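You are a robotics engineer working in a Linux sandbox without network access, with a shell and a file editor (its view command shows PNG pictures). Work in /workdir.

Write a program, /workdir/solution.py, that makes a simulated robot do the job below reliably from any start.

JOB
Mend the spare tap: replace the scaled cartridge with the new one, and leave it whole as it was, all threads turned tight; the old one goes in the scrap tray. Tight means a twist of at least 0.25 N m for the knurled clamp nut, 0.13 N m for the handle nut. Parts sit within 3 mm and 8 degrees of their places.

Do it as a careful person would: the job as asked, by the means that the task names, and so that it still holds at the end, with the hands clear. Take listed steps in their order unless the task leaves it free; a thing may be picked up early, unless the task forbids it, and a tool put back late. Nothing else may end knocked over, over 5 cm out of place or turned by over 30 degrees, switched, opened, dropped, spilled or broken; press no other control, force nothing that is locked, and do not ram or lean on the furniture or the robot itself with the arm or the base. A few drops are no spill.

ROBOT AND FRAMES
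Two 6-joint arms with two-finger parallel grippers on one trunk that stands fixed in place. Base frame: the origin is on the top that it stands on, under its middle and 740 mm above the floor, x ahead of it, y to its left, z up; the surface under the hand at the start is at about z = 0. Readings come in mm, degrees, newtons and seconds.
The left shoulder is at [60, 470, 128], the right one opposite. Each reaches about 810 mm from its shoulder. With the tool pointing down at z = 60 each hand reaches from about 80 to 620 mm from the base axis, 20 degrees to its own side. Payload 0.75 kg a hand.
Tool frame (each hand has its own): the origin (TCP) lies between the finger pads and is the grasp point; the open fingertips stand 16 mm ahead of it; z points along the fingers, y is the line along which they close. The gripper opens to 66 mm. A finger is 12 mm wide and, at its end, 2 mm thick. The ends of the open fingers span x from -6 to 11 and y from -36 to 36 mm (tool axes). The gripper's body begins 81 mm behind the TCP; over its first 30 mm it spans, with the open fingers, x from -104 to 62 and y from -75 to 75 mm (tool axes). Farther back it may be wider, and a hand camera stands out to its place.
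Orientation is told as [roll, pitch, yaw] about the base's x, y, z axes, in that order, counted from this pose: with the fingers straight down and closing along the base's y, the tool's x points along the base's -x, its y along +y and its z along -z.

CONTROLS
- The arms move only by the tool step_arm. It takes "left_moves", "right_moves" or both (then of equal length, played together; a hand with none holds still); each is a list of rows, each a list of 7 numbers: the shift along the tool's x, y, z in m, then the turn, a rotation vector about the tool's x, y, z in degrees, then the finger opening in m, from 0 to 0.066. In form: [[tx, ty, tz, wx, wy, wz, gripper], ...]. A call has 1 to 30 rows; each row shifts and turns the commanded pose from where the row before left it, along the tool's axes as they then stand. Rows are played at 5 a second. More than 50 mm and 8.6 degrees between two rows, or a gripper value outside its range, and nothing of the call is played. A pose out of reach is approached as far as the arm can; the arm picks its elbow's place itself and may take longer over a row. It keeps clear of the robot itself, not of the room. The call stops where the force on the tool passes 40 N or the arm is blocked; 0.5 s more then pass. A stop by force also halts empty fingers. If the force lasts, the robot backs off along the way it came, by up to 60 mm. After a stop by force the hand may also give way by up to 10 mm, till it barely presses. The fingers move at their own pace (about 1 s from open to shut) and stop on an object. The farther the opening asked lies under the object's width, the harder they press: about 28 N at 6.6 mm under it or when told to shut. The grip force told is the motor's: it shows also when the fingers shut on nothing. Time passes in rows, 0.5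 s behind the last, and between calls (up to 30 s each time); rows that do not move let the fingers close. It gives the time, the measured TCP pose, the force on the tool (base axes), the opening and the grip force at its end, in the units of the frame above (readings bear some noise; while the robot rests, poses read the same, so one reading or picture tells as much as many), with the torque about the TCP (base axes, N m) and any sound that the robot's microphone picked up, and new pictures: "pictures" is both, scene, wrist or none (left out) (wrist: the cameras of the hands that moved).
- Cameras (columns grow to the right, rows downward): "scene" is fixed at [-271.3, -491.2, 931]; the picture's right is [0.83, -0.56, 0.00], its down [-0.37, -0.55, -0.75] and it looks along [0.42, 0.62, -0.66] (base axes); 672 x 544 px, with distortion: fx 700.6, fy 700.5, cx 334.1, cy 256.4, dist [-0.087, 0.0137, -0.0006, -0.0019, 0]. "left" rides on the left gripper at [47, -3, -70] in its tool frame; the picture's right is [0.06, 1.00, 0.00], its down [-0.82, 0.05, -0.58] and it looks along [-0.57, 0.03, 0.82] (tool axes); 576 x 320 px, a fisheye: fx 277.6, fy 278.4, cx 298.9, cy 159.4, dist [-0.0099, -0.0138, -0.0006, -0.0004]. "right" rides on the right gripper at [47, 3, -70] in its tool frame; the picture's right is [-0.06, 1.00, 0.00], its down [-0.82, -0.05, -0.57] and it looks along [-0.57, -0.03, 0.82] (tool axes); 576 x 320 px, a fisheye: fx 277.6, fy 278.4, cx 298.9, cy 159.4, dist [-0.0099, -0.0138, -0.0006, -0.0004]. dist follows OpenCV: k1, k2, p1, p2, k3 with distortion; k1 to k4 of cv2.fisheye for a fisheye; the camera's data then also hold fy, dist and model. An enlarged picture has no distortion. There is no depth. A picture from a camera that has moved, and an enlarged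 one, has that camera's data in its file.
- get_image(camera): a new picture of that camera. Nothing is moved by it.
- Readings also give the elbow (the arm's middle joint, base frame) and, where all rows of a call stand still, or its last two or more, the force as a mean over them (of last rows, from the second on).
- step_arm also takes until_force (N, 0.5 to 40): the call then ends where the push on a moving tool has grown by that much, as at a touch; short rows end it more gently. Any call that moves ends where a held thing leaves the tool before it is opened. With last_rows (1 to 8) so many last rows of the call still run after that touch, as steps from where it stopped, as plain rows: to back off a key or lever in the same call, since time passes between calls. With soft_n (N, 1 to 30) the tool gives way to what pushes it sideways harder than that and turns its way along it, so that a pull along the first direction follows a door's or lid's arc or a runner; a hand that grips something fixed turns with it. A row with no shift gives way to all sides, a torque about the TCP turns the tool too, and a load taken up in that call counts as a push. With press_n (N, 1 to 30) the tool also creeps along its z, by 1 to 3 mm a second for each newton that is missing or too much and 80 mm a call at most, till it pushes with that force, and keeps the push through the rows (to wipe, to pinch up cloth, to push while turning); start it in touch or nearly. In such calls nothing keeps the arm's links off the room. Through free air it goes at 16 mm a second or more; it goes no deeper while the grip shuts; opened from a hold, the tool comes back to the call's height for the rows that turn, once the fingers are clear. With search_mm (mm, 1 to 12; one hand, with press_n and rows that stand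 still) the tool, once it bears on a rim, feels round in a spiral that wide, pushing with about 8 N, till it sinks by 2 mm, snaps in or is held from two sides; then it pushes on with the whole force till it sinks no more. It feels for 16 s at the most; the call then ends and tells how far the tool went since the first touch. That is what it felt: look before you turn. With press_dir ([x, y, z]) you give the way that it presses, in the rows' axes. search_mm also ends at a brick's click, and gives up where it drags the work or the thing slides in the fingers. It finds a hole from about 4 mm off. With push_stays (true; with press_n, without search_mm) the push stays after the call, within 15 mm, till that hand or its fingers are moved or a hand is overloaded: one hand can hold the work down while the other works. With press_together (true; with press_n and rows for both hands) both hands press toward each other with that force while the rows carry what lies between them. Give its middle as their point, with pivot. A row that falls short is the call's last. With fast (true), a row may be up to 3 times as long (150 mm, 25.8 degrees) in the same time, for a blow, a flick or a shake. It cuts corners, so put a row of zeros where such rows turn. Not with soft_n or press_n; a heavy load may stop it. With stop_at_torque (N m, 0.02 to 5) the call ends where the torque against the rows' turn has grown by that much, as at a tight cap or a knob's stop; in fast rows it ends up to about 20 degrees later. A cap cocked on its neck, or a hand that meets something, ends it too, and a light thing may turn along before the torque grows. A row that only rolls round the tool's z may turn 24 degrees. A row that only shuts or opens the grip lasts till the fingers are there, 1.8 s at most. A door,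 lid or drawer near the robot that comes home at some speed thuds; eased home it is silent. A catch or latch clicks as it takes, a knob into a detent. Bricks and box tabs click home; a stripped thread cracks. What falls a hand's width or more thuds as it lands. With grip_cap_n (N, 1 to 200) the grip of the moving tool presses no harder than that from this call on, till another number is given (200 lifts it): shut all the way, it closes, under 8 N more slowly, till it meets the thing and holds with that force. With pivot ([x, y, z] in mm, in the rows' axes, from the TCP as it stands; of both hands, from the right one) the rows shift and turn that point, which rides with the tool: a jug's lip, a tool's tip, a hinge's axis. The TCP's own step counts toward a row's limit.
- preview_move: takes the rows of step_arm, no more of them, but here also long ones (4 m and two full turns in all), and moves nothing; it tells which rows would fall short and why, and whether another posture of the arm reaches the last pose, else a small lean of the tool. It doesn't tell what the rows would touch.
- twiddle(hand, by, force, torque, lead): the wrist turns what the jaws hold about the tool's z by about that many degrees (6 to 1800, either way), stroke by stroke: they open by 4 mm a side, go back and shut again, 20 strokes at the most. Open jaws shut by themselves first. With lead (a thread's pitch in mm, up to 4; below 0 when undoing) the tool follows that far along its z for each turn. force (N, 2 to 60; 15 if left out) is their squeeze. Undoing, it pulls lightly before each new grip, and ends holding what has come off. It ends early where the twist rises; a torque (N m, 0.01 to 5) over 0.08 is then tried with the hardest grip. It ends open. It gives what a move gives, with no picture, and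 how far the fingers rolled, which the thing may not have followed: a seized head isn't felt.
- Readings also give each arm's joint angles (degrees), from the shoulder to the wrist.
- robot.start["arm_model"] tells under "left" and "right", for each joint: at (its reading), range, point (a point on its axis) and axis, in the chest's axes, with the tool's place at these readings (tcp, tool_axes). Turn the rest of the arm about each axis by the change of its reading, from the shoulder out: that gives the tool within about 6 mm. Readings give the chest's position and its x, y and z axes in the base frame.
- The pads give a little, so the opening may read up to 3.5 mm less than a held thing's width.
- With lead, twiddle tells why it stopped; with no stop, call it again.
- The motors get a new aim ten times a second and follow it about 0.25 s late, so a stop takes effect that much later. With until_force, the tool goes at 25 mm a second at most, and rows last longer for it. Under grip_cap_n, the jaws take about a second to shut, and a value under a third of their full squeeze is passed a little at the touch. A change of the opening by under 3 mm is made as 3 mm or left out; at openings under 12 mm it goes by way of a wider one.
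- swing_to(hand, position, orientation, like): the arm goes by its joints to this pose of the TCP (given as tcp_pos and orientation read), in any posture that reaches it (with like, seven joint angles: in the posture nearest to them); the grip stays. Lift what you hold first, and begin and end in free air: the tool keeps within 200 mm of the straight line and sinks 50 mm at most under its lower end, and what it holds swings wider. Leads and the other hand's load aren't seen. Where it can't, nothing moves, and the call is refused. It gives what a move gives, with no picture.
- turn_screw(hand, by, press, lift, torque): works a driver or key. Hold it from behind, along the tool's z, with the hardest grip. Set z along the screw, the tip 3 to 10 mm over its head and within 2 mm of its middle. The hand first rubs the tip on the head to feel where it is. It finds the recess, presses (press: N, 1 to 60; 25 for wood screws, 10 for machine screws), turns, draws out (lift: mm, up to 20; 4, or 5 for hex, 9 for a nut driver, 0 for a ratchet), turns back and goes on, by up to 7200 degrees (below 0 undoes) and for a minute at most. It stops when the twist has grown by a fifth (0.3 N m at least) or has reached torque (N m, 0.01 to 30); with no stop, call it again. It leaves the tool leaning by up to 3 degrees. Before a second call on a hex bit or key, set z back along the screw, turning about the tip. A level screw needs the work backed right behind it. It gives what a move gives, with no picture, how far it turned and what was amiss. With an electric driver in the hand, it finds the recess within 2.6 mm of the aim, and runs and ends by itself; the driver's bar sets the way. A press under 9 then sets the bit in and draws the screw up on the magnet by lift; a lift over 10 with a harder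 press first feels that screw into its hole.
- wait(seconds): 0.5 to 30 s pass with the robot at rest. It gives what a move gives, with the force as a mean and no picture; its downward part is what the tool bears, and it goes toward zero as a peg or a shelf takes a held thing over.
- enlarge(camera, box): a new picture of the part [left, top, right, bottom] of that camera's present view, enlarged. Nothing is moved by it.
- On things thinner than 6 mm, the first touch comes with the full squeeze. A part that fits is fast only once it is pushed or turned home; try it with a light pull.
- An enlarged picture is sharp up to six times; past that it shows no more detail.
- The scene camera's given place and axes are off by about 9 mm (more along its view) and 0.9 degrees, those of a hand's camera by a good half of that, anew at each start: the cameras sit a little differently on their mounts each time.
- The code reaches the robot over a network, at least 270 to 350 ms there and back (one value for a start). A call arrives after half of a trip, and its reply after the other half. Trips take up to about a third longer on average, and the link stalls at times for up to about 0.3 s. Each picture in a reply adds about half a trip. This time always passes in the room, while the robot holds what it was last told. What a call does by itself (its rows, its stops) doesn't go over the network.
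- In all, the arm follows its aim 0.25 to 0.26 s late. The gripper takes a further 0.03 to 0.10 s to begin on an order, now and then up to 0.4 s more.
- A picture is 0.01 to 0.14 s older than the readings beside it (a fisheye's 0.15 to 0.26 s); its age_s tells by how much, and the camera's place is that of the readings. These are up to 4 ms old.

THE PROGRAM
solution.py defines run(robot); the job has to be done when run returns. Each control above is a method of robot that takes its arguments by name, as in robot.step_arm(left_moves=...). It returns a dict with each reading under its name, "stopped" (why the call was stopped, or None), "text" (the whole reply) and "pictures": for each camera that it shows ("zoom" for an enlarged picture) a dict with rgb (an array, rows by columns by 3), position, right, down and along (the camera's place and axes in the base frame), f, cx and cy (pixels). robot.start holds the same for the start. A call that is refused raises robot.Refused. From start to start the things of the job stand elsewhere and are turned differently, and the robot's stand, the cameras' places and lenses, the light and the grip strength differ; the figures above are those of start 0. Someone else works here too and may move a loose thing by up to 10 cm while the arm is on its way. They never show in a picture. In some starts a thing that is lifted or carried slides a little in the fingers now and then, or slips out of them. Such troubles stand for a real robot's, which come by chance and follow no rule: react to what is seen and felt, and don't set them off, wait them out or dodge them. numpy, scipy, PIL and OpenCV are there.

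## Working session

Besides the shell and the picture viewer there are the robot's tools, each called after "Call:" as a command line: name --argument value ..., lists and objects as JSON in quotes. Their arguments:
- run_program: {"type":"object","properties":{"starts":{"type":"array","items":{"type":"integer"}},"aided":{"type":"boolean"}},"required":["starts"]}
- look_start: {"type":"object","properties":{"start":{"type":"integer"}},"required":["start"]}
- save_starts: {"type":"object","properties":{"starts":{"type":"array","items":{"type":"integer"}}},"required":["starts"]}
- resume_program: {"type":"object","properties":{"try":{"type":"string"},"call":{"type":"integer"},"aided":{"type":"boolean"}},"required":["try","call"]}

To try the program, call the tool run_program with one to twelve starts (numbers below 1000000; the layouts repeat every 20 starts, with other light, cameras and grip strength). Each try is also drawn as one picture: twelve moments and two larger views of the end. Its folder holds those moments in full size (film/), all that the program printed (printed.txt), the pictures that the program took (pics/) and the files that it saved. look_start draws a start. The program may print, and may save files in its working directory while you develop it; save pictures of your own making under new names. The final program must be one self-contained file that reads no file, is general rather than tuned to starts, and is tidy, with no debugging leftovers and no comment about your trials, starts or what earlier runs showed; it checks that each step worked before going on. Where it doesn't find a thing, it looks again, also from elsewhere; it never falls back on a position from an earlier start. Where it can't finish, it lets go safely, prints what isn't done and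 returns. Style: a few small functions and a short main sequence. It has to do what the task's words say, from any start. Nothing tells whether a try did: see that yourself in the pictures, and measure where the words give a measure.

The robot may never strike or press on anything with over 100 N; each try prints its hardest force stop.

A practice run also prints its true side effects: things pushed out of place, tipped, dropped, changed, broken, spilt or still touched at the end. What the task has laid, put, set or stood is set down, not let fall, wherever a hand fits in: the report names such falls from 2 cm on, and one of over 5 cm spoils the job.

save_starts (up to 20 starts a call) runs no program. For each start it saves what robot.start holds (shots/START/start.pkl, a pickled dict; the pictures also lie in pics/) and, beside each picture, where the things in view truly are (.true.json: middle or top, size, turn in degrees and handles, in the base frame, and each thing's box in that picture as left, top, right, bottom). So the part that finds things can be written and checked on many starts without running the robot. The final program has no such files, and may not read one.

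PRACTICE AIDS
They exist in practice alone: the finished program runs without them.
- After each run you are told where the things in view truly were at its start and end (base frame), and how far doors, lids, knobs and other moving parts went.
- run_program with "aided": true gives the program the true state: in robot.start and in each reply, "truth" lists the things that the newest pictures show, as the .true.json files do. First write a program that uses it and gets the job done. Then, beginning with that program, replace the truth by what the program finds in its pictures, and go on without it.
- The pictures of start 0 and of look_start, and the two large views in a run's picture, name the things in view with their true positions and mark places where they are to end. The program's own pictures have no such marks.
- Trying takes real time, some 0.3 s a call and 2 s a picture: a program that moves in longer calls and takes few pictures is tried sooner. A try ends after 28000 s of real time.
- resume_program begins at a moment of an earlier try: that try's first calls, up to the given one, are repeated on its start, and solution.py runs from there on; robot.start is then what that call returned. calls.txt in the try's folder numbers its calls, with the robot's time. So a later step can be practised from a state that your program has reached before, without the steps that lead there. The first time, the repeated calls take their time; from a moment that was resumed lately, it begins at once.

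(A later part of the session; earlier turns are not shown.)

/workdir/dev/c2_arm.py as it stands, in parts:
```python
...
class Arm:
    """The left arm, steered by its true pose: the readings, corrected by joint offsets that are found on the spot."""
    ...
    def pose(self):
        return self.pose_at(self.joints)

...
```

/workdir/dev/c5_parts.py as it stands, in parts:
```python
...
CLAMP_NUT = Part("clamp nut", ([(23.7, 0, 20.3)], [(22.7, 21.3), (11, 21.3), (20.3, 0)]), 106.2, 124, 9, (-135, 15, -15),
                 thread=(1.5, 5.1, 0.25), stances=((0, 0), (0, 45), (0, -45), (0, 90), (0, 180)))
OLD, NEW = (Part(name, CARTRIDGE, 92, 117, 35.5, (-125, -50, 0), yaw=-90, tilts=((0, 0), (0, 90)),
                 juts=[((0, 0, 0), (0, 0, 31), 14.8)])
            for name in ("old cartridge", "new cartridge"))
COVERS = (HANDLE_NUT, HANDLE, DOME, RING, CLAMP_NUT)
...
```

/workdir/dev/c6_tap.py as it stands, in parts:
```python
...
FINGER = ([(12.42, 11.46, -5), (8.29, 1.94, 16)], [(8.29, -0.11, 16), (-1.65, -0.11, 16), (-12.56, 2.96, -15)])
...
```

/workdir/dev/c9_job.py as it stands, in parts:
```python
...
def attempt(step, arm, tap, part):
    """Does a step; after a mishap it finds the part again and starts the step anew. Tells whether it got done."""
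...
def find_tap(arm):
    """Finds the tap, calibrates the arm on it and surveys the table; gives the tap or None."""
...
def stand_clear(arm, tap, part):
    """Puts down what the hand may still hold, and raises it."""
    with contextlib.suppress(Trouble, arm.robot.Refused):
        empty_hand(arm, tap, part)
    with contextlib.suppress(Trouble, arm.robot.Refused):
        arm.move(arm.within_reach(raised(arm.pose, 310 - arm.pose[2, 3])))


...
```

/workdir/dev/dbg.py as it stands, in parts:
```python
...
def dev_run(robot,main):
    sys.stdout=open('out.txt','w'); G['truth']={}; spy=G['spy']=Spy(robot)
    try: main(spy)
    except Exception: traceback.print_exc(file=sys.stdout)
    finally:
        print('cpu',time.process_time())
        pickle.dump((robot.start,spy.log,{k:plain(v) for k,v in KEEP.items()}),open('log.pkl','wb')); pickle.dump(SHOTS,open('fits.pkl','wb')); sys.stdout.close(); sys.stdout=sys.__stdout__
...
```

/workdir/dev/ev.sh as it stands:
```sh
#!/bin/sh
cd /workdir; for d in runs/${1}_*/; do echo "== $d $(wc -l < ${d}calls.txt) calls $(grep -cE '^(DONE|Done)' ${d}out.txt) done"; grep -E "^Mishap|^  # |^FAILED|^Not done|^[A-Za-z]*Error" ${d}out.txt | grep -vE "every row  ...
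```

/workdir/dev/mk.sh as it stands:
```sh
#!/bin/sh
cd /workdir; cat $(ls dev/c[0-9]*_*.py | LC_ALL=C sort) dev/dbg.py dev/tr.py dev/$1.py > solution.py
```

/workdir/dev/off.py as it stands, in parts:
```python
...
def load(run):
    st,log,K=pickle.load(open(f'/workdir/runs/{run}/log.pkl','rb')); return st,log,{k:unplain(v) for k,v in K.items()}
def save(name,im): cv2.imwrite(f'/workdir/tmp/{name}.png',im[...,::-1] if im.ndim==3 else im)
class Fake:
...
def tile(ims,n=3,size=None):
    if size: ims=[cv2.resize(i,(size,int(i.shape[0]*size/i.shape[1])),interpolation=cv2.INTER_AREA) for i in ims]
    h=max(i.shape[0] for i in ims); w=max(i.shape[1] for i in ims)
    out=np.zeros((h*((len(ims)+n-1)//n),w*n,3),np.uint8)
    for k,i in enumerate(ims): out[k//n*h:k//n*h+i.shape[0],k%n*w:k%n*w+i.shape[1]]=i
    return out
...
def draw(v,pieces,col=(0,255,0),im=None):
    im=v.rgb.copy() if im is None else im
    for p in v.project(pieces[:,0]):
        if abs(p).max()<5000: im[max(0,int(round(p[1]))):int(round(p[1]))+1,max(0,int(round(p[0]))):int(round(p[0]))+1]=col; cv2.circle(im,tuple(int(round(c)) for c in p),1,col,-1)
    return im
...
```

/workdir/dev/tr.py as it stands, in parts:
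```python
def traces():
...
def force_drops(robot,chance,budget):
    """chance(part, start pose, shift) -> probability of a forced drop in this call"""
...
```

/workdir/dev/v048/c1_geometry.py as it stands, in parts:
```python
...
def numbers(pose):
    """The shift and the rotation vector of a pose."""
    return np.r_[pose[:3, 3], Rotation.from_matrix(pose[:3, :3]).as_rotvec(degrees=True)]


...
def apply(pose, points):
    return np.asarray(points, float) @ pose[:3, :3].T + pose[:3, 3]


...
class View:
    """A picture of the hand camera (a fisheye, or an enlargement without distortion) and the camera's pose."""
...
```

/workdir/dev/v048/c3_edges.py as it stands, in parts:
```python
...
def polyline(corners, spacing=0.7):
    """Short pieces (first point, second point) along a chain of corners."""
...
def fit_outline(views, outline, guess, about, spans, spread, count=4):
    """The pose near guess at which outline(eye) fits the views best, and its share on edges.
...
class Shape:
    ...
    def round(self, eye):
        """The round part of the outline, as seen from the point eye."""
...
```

```bash
cd /workdir; sh dev/ev.sh 052; mkdir -p dev/v052; cp dev/c[0-9]*_*.py dev/v052/; for d in runs/052*/; do echo -n "$(basename $d) "; awk '/roll/{last=$4} /screw_on/{printf "%s ", last}' $d/out.txt; grep -c 'inspect .* True' $d/out.txt; done; cat runs/052_start128/printed.txt | head
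```

```text
== runs/052_start120/ 865 calls 1 done
== runs/052_start121/ 939 calls 1 done
  # 140 step_arm ['heard: thud', 'stopped in row 6 (left hand): the held thing left the tool']
Mishap: the arm was stopped (stopped in row 6 (left hand): the held thing left the tool).
== runs/052_start122/ 882 calls 1 done
  # 564 step_arm ["left hand out of reach, approached as far as the arm can: row 1 (row 1: the arm can't take that pose from this posture; short by 0.
== runs/052_start123/ 777 calls 1 done
== runs/052_start124/ 872 calls 1 done
== runs/052_start125/ 818 calls 1 done
== runs/052_start126/ 804 calls 1 done
== runs/052_start127/ 832 calls 1 done
== runs/052_start128/ 798 calls 1 done
Mishap: the handle nut is not where it was.
== runs/052_start129/ 817 calls 1 done
== runs/052_start130/ 781 calls 1 done
== runs/052_start131/ 898 calls 1 done
052_start120 0.50 0.33 13
052_start121 0.48 0.28 13
052_start122 0.52 0.31 8
052_start123 0.59 0.29 12
052_start124 0.53 0.28 11
052_start125 0.46 0.31 12
052_start126 0.46 0.28 11
052_start127 0.48 0.31 9
052_start128 0.54 0.28 11
052_start129 0.53 0.29 4
052_start130 0.50 0.29 12
052_start131 0.51 0.32 9
```

```bash
cd /workdir; cat dev/e12.py; grep -v "every row" runs/052_start122/out.txt | grep -B6 -A3 "# 564" | cut -c1-260; for d in runs/0{32,33,35,46,47,48,52}_*/; do grep -A40 -E "held thing left|is not in the fingers" $d/out.txt 2>/dev/null | grep -m1 -E "^empty_hand|^recover" | sed "s|^|$(basename $d) |" | cut -c1-70; done
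```

```text
def main(robot):
    traces(); budget={}
    force_drops(robot,lambda part,pose,shift: 0.6 if norm(shift[:2])>25 else 0.2 if pose[2,3]+max(0,shift[2])>200 else 0.05,budget)
    a=Arm(robot); tap=find_tap(a)
    def lay(a,tap,part):
        if not tap.bears(part): pick_up(a,tap,part,part.grasp); put_on(a,tap,part)
        withdraw(a,215-a.pose[2,3])
    attempt(remove,a,tap,HANDLE_NUT)
    for part in COVERS[1:]:
        ok=True
        for k in range({HANDLE:2,CLAMP_NUT:2}.get(part,0)):
            for step in (remove,lay):
                budget[part]=1
                ok=ok and attempt(step,a,tap,part); print('RESULT',part.name,step.__name__,ok)
        budget[part]=0
        if not ok:
            try: empty_hand(a,tap,part)
            except Trouble as e: print('Mishap',e); release(a,part); a.grip(OPEN)
        if part is not CLAMP_NUT and not attempt(remove,a,tap,part): break
    print('DONE')
def run(robot): dev_run(robot,main)
    roll -15.0 Mz 0.09 F [ 2.2 -3.2  6. ] w 46.0 g 32.4 j7 27.0
    roll -13.9 Mz 0.18 F [-1.1  0.5  2.2] w 46.0 g 33.0 j7 13.8
    roll -4.2 Mz 0.30 F [-0.1 -1.4  5.5] w 46.0 g 32.4 j7 10.5
    roll -2.0 Mz 0.35 F [-0.9 -1.4  5.1] w 46.0 g 32.6 j7 8.7
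    roll -2.0 Mz 0.45 F [ 3.6 -3.1  7.3] w 46.0 g 33.3 j7 7.2
    roll -2.0 Mz 0.52 F [-3.8  1.8  3. ] w 46.0 g 33.2 j7 5.6
  # 564 step_arm ["left hand out of reach, approached as far as the arm can: row 1 (row 1: the arm can't take that pose from this posture; short by 0.0 mm and 3.0 degrees)"]
screw_on clamp nut 3 -> None n 564 t 1038
 sight -> [325.05 204.82  -0.21   0.04  -0.01  -0.12] n 570 t 1052
  fit 25 clamp nut off [ 0.01 -0.51 -7.52  0.05 -0.04  0.  ] share 0.86
035_start33 empty_hand clamp nut -> False n 267 t 537
035_start34 empty_hand handle -> False n 142 t 298
035_start38 empty_hand clamp nut -> False n 290 t 559
046_start57 empty_hand clamp nut -> False n 283 t 540
046_start59 empty_hand clamp nut -> False n 426 t 809
048_start61 empty_hand handle -> False n 134 t 297
048_start66 empty_hand handle -> False n 146 t 300
048_start67 empty_hand handle -> False n 159 t 317
052_start121 empty_hand handle -> False n 144 t 304
```

```bash
cd /workdir; cat > dev/e19.py <<'E'
def main(robot):
    traces(); budget={CLAMP_NUT:2,OLD:1,NEW:1}
    force_drops(robot,lambda part,pose,shift: 0.5 if norm(shift[:2])>25 else 0.2 if pose[2,3]+max(0,shift[2])>200 else 0.05,budget)
    a=Arm(robot); tap=find_tap(a)
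    steps = [(remove, part) for part in COVERS] + [(scrap, OLD)] + [(refit, part) for part in (NEW, CLAMP_NUT)]
    for step,part in steps:
        if (step,part)==(remove,CLAMP_NUT): budget[part]=1
        if (step,part)==(refit,CLAMP_NUT):
            budget[part]=1; globals()['screw_on']=lambda *a:None; globals()['above_seat']=lambda tap,p:(inv(tap.pose)@p.pose)[2,3]-p.seat-(5 if p is CLAMP_NUT else 0)
        ok=attempt(step,a,tap,part); print('RESULT',part.name,step.__name__,ok,'n',robot.n)
        if not ok:
            stand_clear(a,tap,part)
            if part.held is not None: break
    print('DONE')
def run(robot): dev_run(robot,main)
E
sh dev/mk.sh e19
```

```text
(no output)
```

Call:
run_program --starts '[132,133,134,135,136,137,138,139,140,141]' --aided true

```text
start 132: the simulator could not run this start; take another

start 133: the program ran to its end; ended at 3183 s after 1128 calls; force stops 0; side effects: none; picture: runs/053_start133/film.png
truly, at the start (base frame, mm): new cartridge middle [165.0, -1.0, 41.0], turned 175.0 degrees; tap handle middle [270.0, 187.0, 154.0], turned -180.0 degrees; dome cover middle [270.0, 152.0, 117.0], turned 180.0 degrees; handle nut middle [270.0, 153.0, 174.0], turned -180.0 degrees; scrap top [292.0, -111.0, 4.0], turned 130.0 degrees; spare tap body middle [270.0, 193.0, 58.0], turned 180.0 degrees; sediment cartridge middle [305.0, -332.0, 50.0], turned -90.0 degrees; water filter base middle [270.0, -568.0, 34.0], turned -90.0 degrees; leaflet middle [499.0, 102.0, 133.0], turned -95.0 degrees; carbon cartridge middle [205.0, -332.0, 50.0], turned -90.0 degrees; mineral cartridge middle [405.0, -332.0, 50.0], turned -90.0 degrees; housing seal middle [405.0, -477.0, 19.0],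 turned -90.0 degrees; housing seal middle [405.0, -567.0, 19.0], turned -90.0 degrees; seal rest middle [405.0, -567.0, 8.0], turned -90.0 degrees; leaflet middle [576.0, -567.0, 133.0], turned -90.0 degrees; housing seal middle [405.0, -658.0, 19.0], turned -90.0 degrees
truly, at the end (base frame, mm): new cartridge middle [163.0, 29.0, 17.0], turned -122.0 degrees; stop ring middle [257.0, 398.0, 5.0], turned 90.0 degrees; tap handle middle [66.0, 183.0, 9.0], turned 141.0 degrees; knurled clamp nut middle [270.0, 153.0, 121.0], turned -1.0 degrees; dome cover middle [322.0, 484.0, 25.0], turned 0.0 degrees; handle nut middle [287.0, 441.0, 9.0], turned -85.0 degrees; scaled cartridge middle [288.0, -105.0, 45.0], turned 172.0 degrees; scrap top [292.0, -111.0, 4.0], turned 130.0 degrees; spare tap body middle [270.0, 193.0, 58.0], turned 180.0 degrees; leaflet middle [499.0, 102.0, 133.0], turned -95.0 degrees; sediment cartridge middle [305.0, -332.0, 50.0], turned -90.0 degrees; water filter base middle [270.0, -568.0, 34.0], turned -90.0 degrees; carbon cartridge middle [205.0, -332.0, 50.0], turned -90.0 degrees; mineral cartridge middle [405.0, -332.0, 50.0], turned -90.0 degrees; housing seal middle [405.0, -477.0, 19.0], turned -90.0 degrees; scrap tray middle [292.0, -111.0, 11.0], turned 130.0 degrees

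start 134: the simulator could not run this start; take another

start 135: the program did not end by itself; ended at 8057 s after 2544 calls; force stops 0; side effects: none; picture: runs/053_start135/film.png
truly, at the start (base frame, mm): new cartridge middle [171.0, 22.0, 41.0], turned 54.0 degrees; tap handle middle [270.0, 187.0, 154.0], turned -180.0 degrees; dome cover middle [270.0, 152.0, 117.0], turned 180.0 degrees; handle nut middle [270.0, 153.0, 174.0], turned -180.0 degrees; scrap top [310.0, -29.0, 4.0], turned -117.0 degrees; sediment cartridge middle [305.0, -332.0, 50.0], turned -90.0 degrees; water filter base middle [270.0, -568.0, 34.0], turned -90.0 degrees; carbon cartridge middle [205.0, -332.0, 50.0], turned -90.0 degrees; leaflet middle [550.0, 220.0, 133.0], turned -79.0 degrees; mineral cartridge middle [405.0, -332.0, 50.0], turned -90.0 degrees; housing seal middle [405.0, -477.0, 19.0], turned -90.0 degrees; housing seal middle [405.0, -567.0, 19.0], turned -90.0 degrees; seal rest middle [405.0, -567.0, 8.0], turned -90.0 degrees; spare tap body middle [270.0, 193.0, 58.0], turned 180.0 degrees; leaflet middle [576.0, -567.0, 133.0], turned -90.0 degrees; housing seal middle [405.0, -658.0, 19.0], turned -90.0 degrees
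truly, at the end (base frame, mm): new cartridge middle [110.0, -27.0, 15.0], turned -36.0 degrees; stop ring middle [255.0, 398.0, 5.0], turned 90.0 degrees; tap handle middle [52.0, 180.0, 9.0], turned 141.0 degrees; knurled clamp nut middle [73.0, 167.0, 19.0], turned -155.0 degrees; dome cover middle [319.0, 482.0, 25.0], turned 0.0 degrees; handle nut middle [284.0, 442.0, 9.0], turned -85.0 degrees; scaled cartridge middle [280.0, 155.0, 141.0], turned -152.0 degrees; scrap top [310.0, -29.0, 4.0], turned -117.0 degrees; spare tap body middle [262.0, 203.0, 58.0], turned 176.0 degrees; scrap tray middle [310.0, -29.0, 11.0], turned -117.0 degrees; sediment cartridge middle [305.0, -332.0, 50.0], turned -90.0 degrees; water filter base middle [270.0, -568.0, 34.0], turned -90.0 degrees; carbon cartridge middle [205.0, -332.0, 50.0], turned -90.0 degrees; housing seal middle [405.0, -477.0, 19.0], turned -90.0 degrees; mineral cartridge middle [405.0, -332.0, 50.0], turned -90.0 degrees; housing seal middle [405.0, -567.0, 19.0], turned -90.0 degrees

start 136: the program ran to its end; ended at 37 s after 21 calls; force stops 0; side effects: none; picture: runs/053_start136/film.png
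truly, at the start (base frame, mm): new cartridge middle [135.0, 90.0, 41.0], turned 161.0 degrees; tap handle middle [270.0, 237.0, 154.0], turned -180.0 degrees; dome cover middle [270.0, 202.0, 117.0], turned 180.0 degrees; handle nut middle [270.0, 203.0, 174.0], turned -180.0 degrees; scrap top [259.0, 28.0, 4.0], turned 177.0 degrees; water filter base middle [270.0, -518.0, 34.0], turned -90.0 degrees; housing seal middle [405.0, -427.0, 19.0], turned -90.0 degrees; housing seal middle [405.0, -517.0, 19.0], turned -90.0 degrees; sediment cartridge middle [305.0, -282.0, 50.0], turned -90.0 degrees; spare tap body middle [270.0, 243.0, 58.0], turned 180.0 degrees; seal rest middle [405.0, -517.0, 8.0], turned -90.0 degrees; carbon cartridge middle [205.0, -282.0, 50.0], turned -90.0 degrees; mineral cartridge middle [405.0, -282.0, 50.0], turned -90.0 degrees; leaflet middle [503.0, 180.0, 133.0], turned -93.0 degrees; housing seal middle [405.0, -607.0, 19.0], turned -90.0 degrees; leaflet middle [576.0, -517.0, 133.0], turned -90.0 degrees
truly, at the end (base frame, mm): new cartridge middle [135.0, 90.0, 41.0], turned 161.0 degrees; tap handle middle [270.0, 237.0, 154.0], turned -180.0 degrees; dome cover middle [270.0, 202.0, 117.0], turned 180.0 degrees; handle nut middle [270.0, 203.0, 174.0], turned -180.0 degrees; scrap top [259.0, 28.0, 4.0], turned 177.0 degrees; spare tap body middle [270.0, 243.0, 58.0], turned 180.0 degrees; water filter base middle [270.0, -518.0, 34.0], turned -90.0 degrees; housing seal middle [405.0, -427.0, 19.0], turned -90.0 degrees; housing seal middle [405.0, -517.0, 19.0], turned -90.0 degrees; sediment cartridge middle [305.0, -282.0, 50.0], turned -90.0 degrees; seal rest middle [405.0, -517.0, 8.0], turned -90.0 degrees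; leaflet middle [503.0, 180.0, 133.0], turned -93.0 degrees; carbon cartridge middle [205.0, -282.0, 50.0], turned -90.0 degrees; mineral cartridge middle [405.0, -282.0, 50.0], turned -90.0 degrees; housing seal middle [405.0, -607.0, 19.0], turned -90.0 degrees; scrap tray middle [259.0, 28.0, 11.0], turned 177.0 degrees

start 137: the simulator could not run this start; take another

start 138: the simulator could not run this start; take another

start 139: the program ran to its end; ended at 1974 s after 853 calls; force stops 0; side effects: none; picture: runs/053_start139/film.png
truly, at the start (base frame, mm): new cartridge middle [100.0, 96.0, 41.0], turned -179.0 degrees; tap handle middle [270.0, 187.0, 154.0], turned -180.0 degrees; dome cover middle [270.0, 152.0, 117.0], turned 180.0 degrees; handle nut middle [270.0, 153.0, 174.0], turned -180.0 degrees; scrap top [276.0, -46.0, 4.0], turned -80.0 degrees; sediment cartridge middle [305.0, -332.0, 50.0], turned -90.0 degrees; water filter base middle [270.0, -568.0, 34.0], turned -90.0 degrees; carbon cartridge middle [205.0, -332.0, 50.0], turned -90.0 degrees; mineral cartridge middle [405.0, -332.0, 50.0], turned -90.0 degrees; housing seal middle [405.0, -477.0, 19.0], turned -90.0 degrees; leaflet middle [508.0, 259.0, 133.0], turned -91.0 degrees; housing seal middle [405.0, -567.0, 19.0], turned -90.0 degrees; seal rest middle [405.0, -567.0, 8.0], turned -90.0 degrees; spare tap body middle [270.0, 193.0, 58.0], turned 180.0 degrees; leaflet middle [576.0, -567.0, 133.0], turned -90.0 degrees; housing seal middle [405.0, -658.0, 19.0], turned -90.0 degrees
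truly, at the end (base frame, mm): new cartridge middle [270.0, 154.0, 133.0], turned -180.0 degrees; stop ring middle [253.0, 399.0, 5.0], turned 90.0 degrees; tap handle middle [60.0, 185.0, 9.0], turned 134.0 degrees; knurled clamp nut middle [270.0, 152.0, 121.0], turned 1.0 degrees; dome cover middle [324.0, 483.0, 25.0], turned 0.0 degrees; handle nut middle [285.0, 440.0, 9.0], turned -84.0 degrees; scaled cartridge middle [277.0, -43.0, 45.0], turned 173.0 degrees; scrap top [276.0, -47.0, 4.0], turned -80.0 degrees; spare tap body middle [270.0, 193.0, 58.0], turned -180.0 degrees; leaflet middle [508.0, 259.0, 133.0], turned -91.0 degrees; scrap tray middle [276.0, -47.0, 11.0], turned -80.0 degrees; sediment cartridge middle [305.0, -332.0, 50.0], turned -90.0 degrees; water filter base middle [270.0, -568.0, 34.0], turned -90.0 degrees; carbon cartridge middle [205.0, -332.0, 50.0], turned -90.0 degrees; mineral cartridge middle [405.0, -332.0, 50.0], turned -90.0 degrees; housing seal middle [405.0, -477.0, 19.0], turned -90.0 degrees

start 140: the program ran to its end; ended at 2164 s after 1000 calls; force stops 0; side effects: none; picture: runs/053_start140/film.png
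truly, at the start (base frame, mm): new cartridge middle [69.0, 69.0, 41.0], turned -1.0 degrees; tap handle middle [270.0, 237.0, 154.0], turned -180.0 degrees; dome cover middle [270.0, 202.0, 117.0], turned 180.0 degrees; handle nut middle [270.0, 203.0, 174.0], turned -180.0 degrees; scrap top [287.0, -13.0, 4.0], turned 125.0 degrees; water filter base middle [270.0, -518.0, 34.0], turned -90.0 degrees; spare tap body middle [270.0, 243.0, 58.0], turned 180.0 degrees; housing seal middle [405.0, -427.0, 19.0], turned -90.0 degrees; housing seal middle [405.0, -517.0, 19.0], turned -90.0 degrees; sediment cartridge middle [305.0, -282.0, 50.0], turned -90.0 degrees; seal rest middle [405.0, -517.0, 8.0], turned -90.0 degrees; carbon cartridge middle [205.0, -282.0, 50.0], turned -90.0 degrees; mineral cartridge middle [405.0, -282.0, 50.0], turned -90.0 degrees; housing seal middle [405.0, -607.0, 19.0], turned -90.0 degrees; leaflet middle [576.0, -517.0, 133.0], turned -90.0 degrees; leaflet middle [524.0, 92.0, 133.0], turned -97.0 degrees
truly, at the end (base frame, mm): new cartridge middle [270.0, 204.0, 133.0], turned -180.0 degrees; stop ring middle [256.0, 449.0, 5.0], turned 90.0 degrees; tap handle middle [67.0, 232.0, 9.0], turned 140.0 degrees; knurled clamp nut middle [270.0, 202.0, 121.0], turned -2.0 degrees; dome cover middle [321.0, 534.0, 25.0], turned 0.0 degrees; handle nut middle [286.0, 491.0, 9.0], turned -91.0 degrees; scaled cartridge middle [287.0, -18.0, 45.0], turned -4.0 degrees; scrap top [288.0, -14.0, 4.0], turned 125.0 degrees; spare tap body middle [270.0, 243.0, 58.0], turned -180.0 degrees; scrap tray middle [288.0, -14.0, 11.0], turned 125.0 degrees; water filter base middle [270.0, -518.0, 34.0], turned -90.0 degrees; leaflet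 middle [541.0, 94.0, 133.0], turned -95.0 degrees; housing seal middle [405.0, -427.0, 19.0], turned -90.0 degrees; housing seal middle [405.0, -517.0, 19.0], turned -90.0 degrees; sediment cartridge middle [305.0, -282.0, 50.0], turned -90.0 degrees; seal rest middle [405.0, -517.0, 8.0], turned -90.0 degrees

start 141: the program did not end by itself; ended at 1147 s after 482 calls; force stops 0; side effects: tp old was dropped, not set down; picture: runs/053_start141/film.png
truly, at the start (base frame, mm): new cartridge middle [110.0, 24.0, 41.0], turned -101.0 degrees; tap handle middle [270.0, 187.0, 154.0], turned -180.0 degrees; dome cover middle [270.0, 152.0, 117.0], turned 180.0 degrees; handle nut middle [270.0, 153.0, 174.0], turned -180.0 degrees; scrap top [343.0, -82.0, 4.0], turned -56.0 degrees; sediment cartridge middle [305.0, -332.0, 50.0], turned -90.0 degrees; water filter base middle [270.0, -568.0, 34.0], turned -90.0 degrees; carbon cartridge middle [205.0, -332.0, 50.0], turned -90.0 degrees; mineral cartridge middle [405.0, -332.0, 50.0], turned -90.0 degrees; housing seal middle [405.0, -477.0, 19.0], turned -90.0 degrees; spare tap body middle [270.0, 193.0, 58.0], turned 180.0 degrees; housing seal middle [405.0, -567.0, 19.0], turned -90.0 degrees; seal rest middle [405.0, -567.0, 8.0], turned -90.0 degrees; leaflet middle [576.0, -567.0, 133.0], turned -90.0 degrees; housing seal middle [405.0, -658.0, 19.0], turned -90.0 degrees; leaflet middle [555.0, 132.0, 133.0], turned -85.0 degrees
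truly, at the end (base frame, mm): new cartridge middle [110.0, 24.0, 41.0], turned -101.0 degrees; stop ring middle [254.0, 395.0, 5.0], turned 90.0 degrees; tap handle middle [51.0, 179.0, 9.0], turned 130.0 degrees; knurled clamp nut middle [68.0, 151.0, 18.0], turned -175.0 degrees; dome cover middle [319.0, 482.0, 25.0], turned 0.0 degrees; handle nut middle [285.0, 441.0, 9.0], turned -86.0 degrees; scaled cartridge middle [283.0, 99.0, 74.0], turned -174.0 degrees; scrap top [343.0, -82.0, 4.0], turned -56.0 degrees; spare tap body middle [270.0, 193.0, 58.0], turned -180.0 degrees; scrap tray middle [343.0, -82.0, 11.0], turned -56.0 degrees; sediment cartridge middle [305.0, -332.0, 50.0], turned -90.0 degrees; water filter base middle [270.0, -568.0, 34.0], turned -90.0 degrees; carbon cartridge middle [205.0, -332.0, 50.0], turned -90.0 degrees; mineral cartridge middle [405.0, -332.0, 50.0], turned -90.0 degrees; housing seal middle [405.0, -477.0, 19.0], turned -90.0 degrees; leaflet middle [555.0, 132.0, 133.0], turned -85.0 degrees
```

```bash
cd /workdir; ls -d runs/053*; for d in runs/053*/; do echo "== $d $(wc -l < $d/calls.txt)"; grep -E "^DROP|^TRUTH fell|^RESULT|^Mishap|^ *drag|Error|^cpu" $d/out.txt | grep -v "forced drop" | sed -E 's/  +/ /g; s/TRUTH fell/fell/; s/Mishap: //' | cut -c1-75 | uniq -c | sed -E 's/^ +1 //; s/^ +//' | head -40 | tr '\n' '|' ; echo; done; free -m; nproc
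```

```text
runs/053_start132
runs/053_start133
runs/053_start134
runs/053_start135
runs/053_start136
runs/053_start137
runs/053_start138
runs/053_start139
runs/053_start140
runs/053_start141
== runs/053_start132/ 
RESULT handle nut remove True n 113|RESULT handle remove True n 148|RESULT dome cover remove True n 186|RESULT stop ring remove True n 216|DROP clamp nut tool at [-53.54 8.74 228.63] n 265|fell clamp nut [-56. 9. 44.] tilt 0 yaw -91.0|RESULT clamp nut remove True n 285|RESULT old cartridge scrap True n 342|DROP new cartridge tool at [-78.4 -16.37 228.41] n 361|fell new cartridge [ -51. -156. 14.] tilt 90 yaw 154.0|drag new cartridge -> None n 425 t 912|drag new cartridge -> None n 452 t 972|drag new cartridge -> None n 502 t 1084|drag new cartridge -> None n 561 t 1217|drag new cartridge -> None n 599 t 1302|the new cartridge does not lie still.|
== runs/053_start133/ 1128
RESULT handle nut remove True n 116|RESULT handle remove True n 145|RESULT dome cover remove True n 176|RESULT stop ring remove True n 209|RESULT clamp nut remove True n 276|RESULT old cartridge scrap True n 335|DROP new cartridge tool at [-119.44 -77.56 224.66] n 361|fell new cartridge [ -74. -127. 14.] tilt 90 yaw 14.0|drag RAISES Trouble('the arm was stopped (it would meet the robot)') n 500|the arm was stopped (it would meet the robot).|drag new cartridge -> None n 671 t 1741|drag new cartridge -> None n 764 t 2055|drag RAISES Trouble('the new cartridge was not found') n 858|4 the new cartridge was not found.|RESULT new cartridge refit False n 1082|RESULT clamp nut refit True n 1128|cpu 945.648387767|
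== runs/053_start134/ 
RESULT handle nut remove True n 110|RESULT handle remove True n 145|RESULT dome cover remove True n 180|RESULT stop ring remove True n 212|DROP clamp nut tool at [-115.65 8.68 230.21] n 256|fell clamp nut [-116. 7. 11.] tilt 0 yaw -10.0|RESULT clamp nut remove True n 271|RESULT old cartridge scrap True n 322|DROP new cartridge tool at [-118.63 -139.62 226.17] n 336|fell new cartridge [-116. -193. 17.] tilt 90 yaw -176.0|drag new cartridge -> None n 427 t 822|drag new cartridge -> None n 536 t 1138|drag new cartridge -> None n 578 t 1218|
== runs/053_start135/ 2544
RESULT handle nut remove True n 121|RESULT handle remove True n 155|RESULT dome cover remove True n 189|RESULT stop ring remove True n 228|RESULT clamp nut remove True n 290|DROP old cartridge tool at [ -3.32 4.5 194.27] n 309|fell old cartridge [ 19. -7. 143.] tilt 43 yaw -152.0|2 the old cartridge was not found.|2 the old cartridge is not in the fingers.|drag RAISES Trouble('the old cartridge lies where the hand cannot take it'|the old cartridge lies where the hand cannot take it.|RESULT old cartridge scrap False n 983|DROP new cartridge tool at [ -2.92 -15.09 226.43] n 1008|fell new cartridge [ -93. -176. 14.] tilt 90 yaw 15.0|drag new cartridge -> None n 1090 t 3605|drag new cartridge -> None n 1152 t 3790|drag new cartridge -> None n 1186 t 3874|drag new cartridge -> None n 1220 t 3946|drag new cartridge -> None n 1288 t 4142|drag new cartridge -> None n 1330 t 4234|the new cartridge does not lie still.|drag RAISES Trouble('the new cartridge lies where the hand cannot take it'|the new cartridge lies where the hand cannot take it.|drag new cartridge -> None n 1611 t 5341|drag new cartridge -> None n 1655 t 5444|drag new cartridge -> None n 1729 t 5689|drag new cartridge -> None n 1763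 t 5763|drag new cartridge -> None n 1801 t 5846|drag new cartridge -> None n 1855 t 5957|the new cartridge does not lie still.|drag new cartridge -> None n 1910 t 6079|drag new cartridge -> None n 1942 t 6157|drag new cartridge -> None n 1988 t 6259|drag new cartridge -> None n 2058 t 6456|drag new cartridge -> None n 2142 t 6697|drag new cartridge -> None n 2210 t 6876|the new cartridge does not lie still.|drag new cartridge -> None n 2423 t 7628|drag RAISES Trouble('the new cartridge lies where the hand cannot take it'|the new cartridge lies where the hand cannot take it.|
== runs/053_start136/ 21
3 the fingers were not seen.|AttributeError: 'NoneType' object has no attribute 'survey'|cpu 4.233760401|
== runs/053_start137/ 
RESULT handle nut remove True n 111|RESULT handle remove True n 152|RESULT dome cover remove True n 183|RESULT stop ring remove True n 214|DROP clamp nut tool at [ -0.41 2.09 179.49] n 282|fell clamp nut [ 0. 0. 121.] tilt 0 yaw -29.0|the arm was stopped (stopped in row 7 (left hand): the held thing left the |RESULT clamp nut remove True n 341|DROP old cartridge tool at [ -2.04 1.29 203.85] n 358|fell old cartridge [ 1. 13. 146.] tilt 19 yaw 178.0|5 the old cartridge was not found.|RESULT old cartridge scrap False n 558|the arm was stopped (stopped in row 7 (left hand): the force on the tool pa|DROP new cartridge tool at [-125.77 -52.36 189.93] n 599|fell new cartridge [ -93. -104. 17.] tilt 90 yaw -150.0|2 the arm was stopped (it would meet the robot).|
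== runs/053_start138/ 
RESULT handle nut remove True n 113|RESULT handle remove True n 156|RESULT dome cover remove True n 190|RESULT stop ring remove True n 225|DROP clamp nut tool at [ -0.23 1.23 214.88] n 276|fell clamp nut [ 0. 0. 121.] tilt 0 yaw 14.0|the arm was stopped (stopped in row 14 (left hand): the held thing left the|RESULT clamp nut remove True n 338|DROP old cartridge tool at [ 1.55 -44.74 228.36] n 362|fell old cartridge [ 10. -55. 74.] tilt 0 yaw 176.0|
== runs/053_start139/ 853
RESULT handle nut remove True n 115|RESULT handle remove True n 149|RESULT dome cover remove True n 188|RESULT stop ring remove True n 218|DROP clamp nut tool at [-29.94 -1.08 228.79] n 268|fell clamp nut [-329. -34. 11.] tilt 0 yaw 33.0|RESULT clamp nut remove True n 298|DROP old cartridge tool at [ -2.26 2.84 152.17] n 319|fell old cartridge [ 0. 2. 133.] tilt 0 yaw -178.0|RESULT old cartridge scrap True n 387|DROP new cartridge tool at [-155.03 -50.27 227.82] n 405|fell new cartridge [-235. -29. 14.] tilt 90 yaw -93.0|drag new cartridge -> None n 464 t 935|drag new cartridge -> None n 505 t 1025|drag new cartridge -> None n 543 t 1118|drag new cartridge -> None n 583 t 1214|drag RAISES Trouble('the arm was stopped (it would meet the robot)') n 639|the arm was stopped (it would meet the robot).|drag new cartridge -> None n 700 t 1627|RESULT new cartridge refit True n 792|RESULT clamp nut refit True n 853|cpu 404.145970069|
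== runs/053_start140/ 1000
RESULT handle nut remove True n 123|RESULT handle remove True n 164|RESULT dome cover remove True n 205|RESULT stop ring remove True n 240|RESULT clamp nut remove True n 315|DROP old cartridge tool at [ -3.84 6.3 191.43] n 337|fell old cartridge [ 113. -176. 14.] tilt 90 yaw 31.0|drag old cartridge -> None n 452 t 950|drag old cartridge -> None n 496 t 1042|drag old cartridge -> None n 543 t 1138|drag old cartridge -> None n 590 t 1242|drag old cartridge -> None n 624 t 1326|drag old cartridge -> None n 667 t 1442|the old cartridge does not lie still.|drag old cartridge -> None n 711 t 1587|RESULT old cartridge scrap True n 860|RESULT new cartridge refit True n 944|RESULT clamp nut refit True n 1000|cpu 418.866151465|
== runs/053_start141/ 482
RESULT handle nut remove True n 106|RESULT handle remove True n 145|RESULT dome cover remove True n 174|RESULT stop ring remove True n 205|DROP clamp nut tool at [-86.09 2.4 231.18] n 258|fell clamp nut [-202. -2. 18.] tilt 158 yaw -175.0|the clamp nut was not found.|RESULT clamp nut remove True n 439|DROP old cartridge tool at [ 9.6 -52.47 228.07] n 461|fell old cartridge [ 13. -54. 74.] tilt 0 yaw -174.0|
               total        used        free      shared  buff/cache   available
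Mem:            3984         459        2811          13         967        3524
Swap:              0           0           0
2bash: runs/053_start132//calls.txt: No such file or directory
bash: runs/053_start134//calls.txt: No such file or directory
bash: runs/053_start137//calls.txt: No such file or directory
bash: runs/053_start138//calls.txt: No such file or directory
```

```bash
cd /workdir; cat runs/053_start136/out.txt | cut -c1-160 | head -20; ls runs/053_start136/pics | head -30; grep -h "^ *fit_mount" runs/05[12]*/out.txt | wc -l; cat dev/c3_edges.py
```

```text
find_slab -> [252.38 200.33] n 6 t 11
fit_mount -> False n 7 t 11
Mishap: the fingers were not seen.
find_slab -> [250.38 204.31] n 13 t 23
fit_mount -> False n 14 t 23
Mishap: the fingers were not seen.
find_slab -> [250.38 202.67] n 20 t 35
fit_mount -> False n 21 t 35
Mishap: the fingers were not seen.
Traceback (most recent call last):
  File "solution.py", line 1766, in dev_run
    try: main(spy)
         ~~~~^^^^^
  File "solution.py", line 1858, in main
    ok=attempt(step,a,tap,part); print('RESULT',part.name,step.__name__,ok,'n',robot.n)
  File "solution.py", line 1801, in attempt2
    if 'cal' not in G: G['cal']=1; KEEP['survey']=tap.survey; KEEP['T0']=tap.pose; print('offsets',a.offsets,'slab',tap.slab.height,len(tap.slab.patches),'NEW',
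                                                  ^^^^^^^^^^
AttributeError: 'NoneType' object has no attribute 'survey'
cpu 4.233760401
000_left.json
000_left.png
000_right.json
000_right.png
000_scene.json
000_scene.png
005_left.json
005_left.png
008_left.json
008_left.png
009_zoom.json
009_zoom.png
014_left.json
014_left.png
016_left.json
016_left.png
017_zoom.json
017_zoom.png
023_left.json
023_left.png
025_left.json
025_left.png
026_zoom.json
026_zoom.png
20

# ---------------------------------------------------------------- fitting outlines to pictures

def polyline(corners, spacing=0.7):
    """Short pieces (first point, second point) along a chain of corners."""
    pieces = []
    for a, b in zip(np.array(corners, float)[:-1], np.array(corners, float)[1:]):
        count = int(norm(b - a) / spacing) + 1
        points = a + (b - a) * (np.arange(count)[:, None] + 0.5) / count
        pieces.append(np.stack([points, points + (b - a) / norm(b - a) * 0.05], axis=1))
    return np.concatenate(pieces)


def circle(radius, z):
    angles = np.linspace(0, 2 * np.pi, int(5 * radius) + 10, endpoint=False)[:, None] + [0, 0.002]
    return np.dstack([radius * np.cos(angles), radius * np.sin(angles), np.full(angles.shape, float(z))])


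def sample(image, pixels):
    pixels = pixels.astype(np.float32)
    return cv2.remap(image, pixels[..., 0], pixels[..., 1], cv2.INTER_LINEAR, borderMode=cv2.BORDER_REPLICATE)


def across(view, pieces):
    """Where pieces of an outline lie in a picture, their normals there, and which of them are in it."""
    ends = view.project(pieces)
    pixels, along = ends[..., 0, :], ends[..., 1, :] - ends[..., 0, :]
    normals = along[..., ::-1] * [1, -1] / (norm(along, axis=-1, keepdims=True) + 1e-9)
    return pixels, normals, ((pixels > 3) & (pixels < np.array(view.rgb.shape[1::-1]) - 4)).all(axis=-1)


def tones(view):
    if not hasattr(view, "tones"):
        view.tones = cv2.GaussianBlur(np.log(view.rgb.astype(np.float32) + 12), (0, 0), 1.0)
    return view.tones


def warmth(view):
    return cv2.GaussianBlur(tones(view)[..., 0] - tones(view)[..., 2], (0, 0), 1.5)


def nearest_edges(view, pieces, reach):
    """For each piece, the strongest edge within reach pixels: its place, its normal and a weight from 0 to 1."""
    pixels, normals, inside = across(view, pieces)
    steps = np.arange(-reach - 1, reach + 1.1, 0.5)
    line = pixels[:, None] + steps[:, None] * normals[:, None]
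    side = normals[:, None, ::-1] * [1, -1]
    profile = sum(sample(tones(view), line + shift * side) for shift in (-1.5, 0, 1.5)) / 3
    slope = norm(profile[:, 2:] - profile[:, :-2], axis=2)
    left, mid, right = slope[:, :-2], slope[:, 1:-1], slope[:, 2:]
    peak = (mid >= left) & (mid > right)
    best = (np.minimum(mid, 0.15) * peak * np.exp(-0.5 * (steps[2:-2] / (0.7 * reach)) ** 2)).argmax(axis=1)
    left, mid, right, peak = (a[np.arange(len(best)), best] for a in (left, mid, right, peak))
    shift = steps[2:-2][best] + np.clip(0.25 * (right - left) / (2 * mid - left - right + 1e-9), -0.5, 0.5)
    return pixels + shift[:, None] * normals, normals, inside * peak * np.clip((mid - 0.012) / 0.05, 0, 1)


def fit_edges(views, outlines, about, guess, spread):
    """Moves each view's outline, given in the frame about, onto edges; gives the six numbers and the share on edges."""
    guess = found = np.array(guess, float)
    prior = np.diag(np.array(spread, float) ** -2)

    def misses(values):
        return np.concatenate([((view.project(apply(about @ frame(*values), outline[:, 0])) - pixels) * normals).sum(axis=1)
                               for view, outline, (pixels, normals, _) in zip(views, outlines, edges)])
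    scale = views[0].scale(about)
    close = max(1.2, 0.25 * scale)
    for reach in np.geomspace(np.clip(1.6 * scale, 3, 14), 2 * close, 4).round():
        edges = [nearest_edges(view, apply(about @ frame(*found), outline), reach) for view, outline in zip(views, outlines)]
        weights = np.concatenate([edge[2] for edge in edges])
        for _ in range(4):
            miss = misses(found)
            slopes = np.array([(misses(found + step) - miss) / 0.02 for step in 0.02 * np.eye(6)]).T
            trust = weights / (1 + (miss / (0.3 * reach)) ** 2) ** 2 / 8
            found = found - np.linalg.solve(slopes.T @ (trust[:, None] * slopes) + prior,
                                            slopes.T @ (trust * miss) + prior @ (found - guess))
    return found, np.mean(weights * (abs(misses(found)) < close))


def best_guesses(views, outlines, about, spans, count):
    """Tries a grid of six numbers within spans; gives the few, well apart, whose outlines run best along edges."""
    step = max(1.0, 2.2 / views[0].scale(about))
    steps = step * np.r_[1, 1, 1, [np.degrees(1 / norm(outlines[0], axis=2).max())] * 3]
    ranges = [np.arange(-(span // size), span // size + 1) * size for span, size in zip(spans, steps)]
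    grid = np.stack(np.meshgrid(*ranges), axis=-1).reshape(-1, 6)
    scores = np.zeros(len(grid))
    for view, outline in zip(views, outlines):
        gx, gy = cv2.Sobel(tones(view), -1, 1, 0) / 8, cv2.Sobel(tones(view), -1, 0, 1) / 8
        xx, yy, xy = (gx * gx).sum(axis=2), (gy * gy).sum(axis=2), (gx * gy).sum(axis=2)
        field = np.dstack([xx - yy, 2 * xy]) / (xx + yy + 0.015 ** 2)[..., None]
        field = cv2.GaussianBlur(field, (0, 0), 0.3 * step * view.scale(about))
        outline = outline[::len(outline) // 120 + 1]
        for chunk in np.array_split(np.arange(len(grid)), len(grid) // 2000 + 1):
            turns = Rotation.from_rotvec(grid[chunk, 3:], degrees=True).as_matrix()
            pieces = np.einsum("gij,pej->gpei", turns, outline) + grid[chunk, None, None, :3]
            pixels, normals, inside = across(view, apply(about, pieces))
            along = sample(field, pixels) * np.dstack([normals[..., 0] ** 2 - normals[..., 1] ** 2, 2 * normals.prod(axis=2)])
            scores[chunk] += (along.sum(axis=2) * inside).mean(axis=1)
    best = []
    while len(best) < count and scores.max() > -np.inf:
        best.append(grid[scores.argmax()])
        scores[(abs(grid - best[-1]) < 2.5 * steps).all(axis=1)] = -np.inf
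    return best


def fit_outline(views, outline, guess, about, spans, spread, count=4):
    """The pose near guess at which outline(eye) fits the views best, and its share on edges.

    The search reaches as far as spans along and round the axes of the frame about; spread tells how free each is.
    """
    outlines = [apply(inv(about) @ guess, outline(apply(inv(guess), view.pose[:3, 3]))) for view in views]
    starts = [np.zeros(6)] + (best_guesses(views, outlines, about, spans, count) if any(spans) else [])
    fits = [fit_edges(views, outlines, about, start, spread) for start in starts]
    found, share = max(fits, key=lambda fit: fit[1] + 0.03 * (fit is fits[0]))
    return about @ frame(*found) @ inv(about) @ guess, share


class Shape:
    """A turned shape: barrels (radius, foot, top), further rims (radius, z), and the lines of a key that points to +y."""

    def __init__(self, barrels, rims, key=()):
        self.barrels, self.rims, self.key = barrels, rims, key
        self.radius, self.height = barrels[0][0], max(z for _, z in rims)

    def seen(self, pieces, eye):
        """The pieces that no barrel hides from the point eye."""
        points, rays = pieces[:, 0].T, (eye - pieces[:, 0]).T + 1e-9
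        nearest = -(points[:2] * rays[:2]).sum(axis=0) / (rays[:2] ** 2).sum(axis=0)
        hidden = np.zeros(len(pieces), bool)
        for radius, foot, top in self.barrels:
            enters, leaves = np.sort(([[foot + 0.2], [top - 0.2]] - points[2]) / rays[2], axis=0).clip(0, 1)
            hidden |= (enters < leaves) & (norm(points[:2] + nearest.clip(enters, leaves) * rays[:2], axis=0) < radius - 0.15)
        return pieces[~hidden]

    def round(self, eye):
        """The round part of the outline, as seen from the point eye."""
        pieces = [circle(*rim) for rim in self.rims]
        for radius, foot, top in self.barrels:
            pieces += [circle(radius, foot), circle(radius, top)]
            if norm(eye[:2]) > 1.5 * radius:
                for side in (-1, 1):
                    x, y = radius * direction(bearing(eye) + side * np.degrees(np.arccos(radius / norm(eye[:2]))))
                    pieces.append(polyline([(x, y, foot), (x, y, top)], 1.3))
        return self.seen(np.concatenate(pieces), eye)

    def keyed(self, _):
        return np.concatenate([polyline(chain) for chain in self.key])

    def whole(self, eye):
        return np.concatenate([self.round(eye), self.seen(self.keyed(eye), eye)]) if self.key else self.round(eye)

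    def fit(self, views, guess, about, spans, spread):
        """Fits the body first, then turns the key into place; gives the pose and the share on edges."""
        body = self.round if spans[5] > 20 else self.whole
        pose, share = fit_outline(views, body, guess, about, [*spans[:5], 0], [*spread[:5], 0.01])
        if self.key and spans[5]:
            axis = pose @ frame(z=self.barrels[0][2])
            pose, _ = fit_outline(views, self.keyed, pose, axis, [0] * 5 + [spans[5]], [0.01] * 5 + [10])
            pose, share = fit_outline(views, self.whole, pose, pose @ inv(guess) @ about, [0] * 6, spread)
        return pose, share
```

```bash
cd /workdir; cat > tmp/w3.py <<'E'
exec(open('dev/off.py').read())
import json
from PIL import Image
def mount_fit(run,name=None):
    d=f'runs/{run}/pics/'; f=d+name if name else sorted(glob.glob(d+'*_zoom.png'))[0]
    L=json.load(open(f[:-3]+'json')); L['rgb']=np.array(Image.open(f).convert('RGB'))
    return L
if __name__=='__main__':
    L=mount_fit('053_start136'); print({k:v for k,v in L.items() if k!='rgb'})
    st,log,K=load('053_start136'); a=Arm(Fake(st))
    ims=[]
    for n in ('009_zoom.png','017_zoom.png'):
        L=mount_fit('053_start136',n)
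        view=View(L,a.mount)
        finger = np.concatenate([polyline(chain) for chain in FINGER]) + [0, 33, 0]; F=np.concatenate([finger, finger * [1, -1, 1]])
        fingers, share = fit_outline([view], lambda _: F, np.eye(4), np.eye(4), [10, 10, 10, 0, 0, 0], [4, 4, 4, 0.3, 0.3, 0.6])
        print(numbers(fingers),share); ims.append(draw(view,apply(fingers,F)))
    save('a',tile(ims,2))
E
rm -f tmp/a.png; python tmp/w3.py
```

```text
{'position': [188.3, 294.9, 338.9], 'right': [0.7628, 0.6467, 0.0], 'down': [0.5299, -0.625, 0.5733], 'along': [0.3708, -0.4373, -0.8193], 'f': 494.7, 'cx': 271.5, 'cy': 221.8, 'age_s': 0.22}
[ 9.04  1.    5.94  0.09  0.07 -0.26] 0.53800356
[10.26  2.06  1.81  0.09  0.08 -0.11] 0.5407994
```

View /workdir/tmp/a.png

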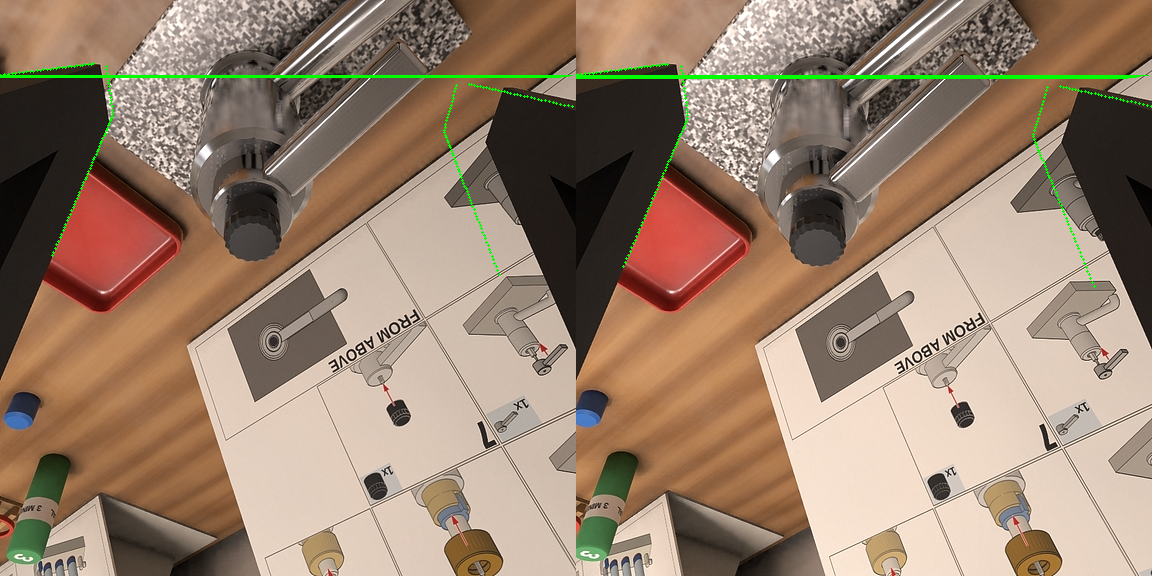

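```bash
cd /workdir; cat > tmp/w4.py <<'E'
__name__='x'; exec(open('tmp/w3.py').read())
import time
out=[]
for d in sorted(glob.glob('runs/05[123]_*')+glob.glob('runs/04[689]_*')):
    try:
        L0=json.load(open(d+'/pics/000_left.json')); L=mount_fit(d[5:])
        st=pickle.load(open(d+'/log.pkl','rb'))[0] if os.path.exists(d+'/log.pkl') else None
        if st is None: continue
    except Exception as e: continue
    a=Arm(Fake(st)); view=View(L,a.mount)
    finger = np.concatenate([polyline(chain) for chain in FINGER]) + [0, 33, 0]; F=np.concatenate([finger, finger * [1, -1, 1]])
    t=time.time(); fingers, share = fit_outline([view], lambda _: F, np.eye(4), np.eye(4), [22, 20, 22, 0, 0, 0], [4, 4, 4, 0.3, 0.3, 0.6]); t=time.time()-t
    out.append([*numbers(fingers),share])
    if abs(numbers(fingers)[:3]).max()>8 or share<0.85: print(d,numbers(fingers),round(share,2),'%.1fs'%t,flush=True)
out=np.array(out); print(len(out),out.mean(0),out.std(0),out[:,6].min())
E
timeout 500 python tmp/w4.py
```

```text
runs/046_start49 [ 0.19  2.82  9.29 -0.1   0.1   0.45] 1.0 4.0s
runs/046_start51 [ 8.74  3.43 -7.97  0.06  0.17 -0.09] 0.85 4.2s
runs/046_start52 [-5.01 -2.12 10.41  0.09  0.04  0.41] 0.99 4.1s
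runs/046_start57 [-8.09 -1.21  4.96  0.01  0.15 -0.09] 0.98 3.9s
runs/046_start58 [-1.14 -5.01 10.13  0.02  0.06  0.32] 0.95 3.9s
runs/049_start102 [-8.02 -3.49  1.96  0.1  -0.02 -0.05] 0.95 4.0s
runs/049_start107 [-1.41 -0.09  8.    0.15 -0.01 -0.1 ] 0.99 3.8s
runs/051_start107 [-1.41 -0.1   8.    0.14 -0.01 -0.1 ] 0.99 3.9s
runs/052_start128 [ 4.44  4.55 -8.55  0.08  0.05  0.36] 0.87 4.4s
runs/052_start131 [  0.25   0.28 -11.59   0.07   0.01   0.41] 0.86 4.2s
runs/053_start136 [12.75  3.94 -6.05  0.05  0.2  -0.16] 0.85 4.5s
runs/053_start140 [2.09 8.3  4.36 0.12 0.01 0.05] 0.94 6.0s
60 [0.37 0.02 0.27 0.06 0.06 0.15 0.93] [3.8  3.1  5.26 0.09 0.06 0.35 0.04] 0.8453608155250549
```

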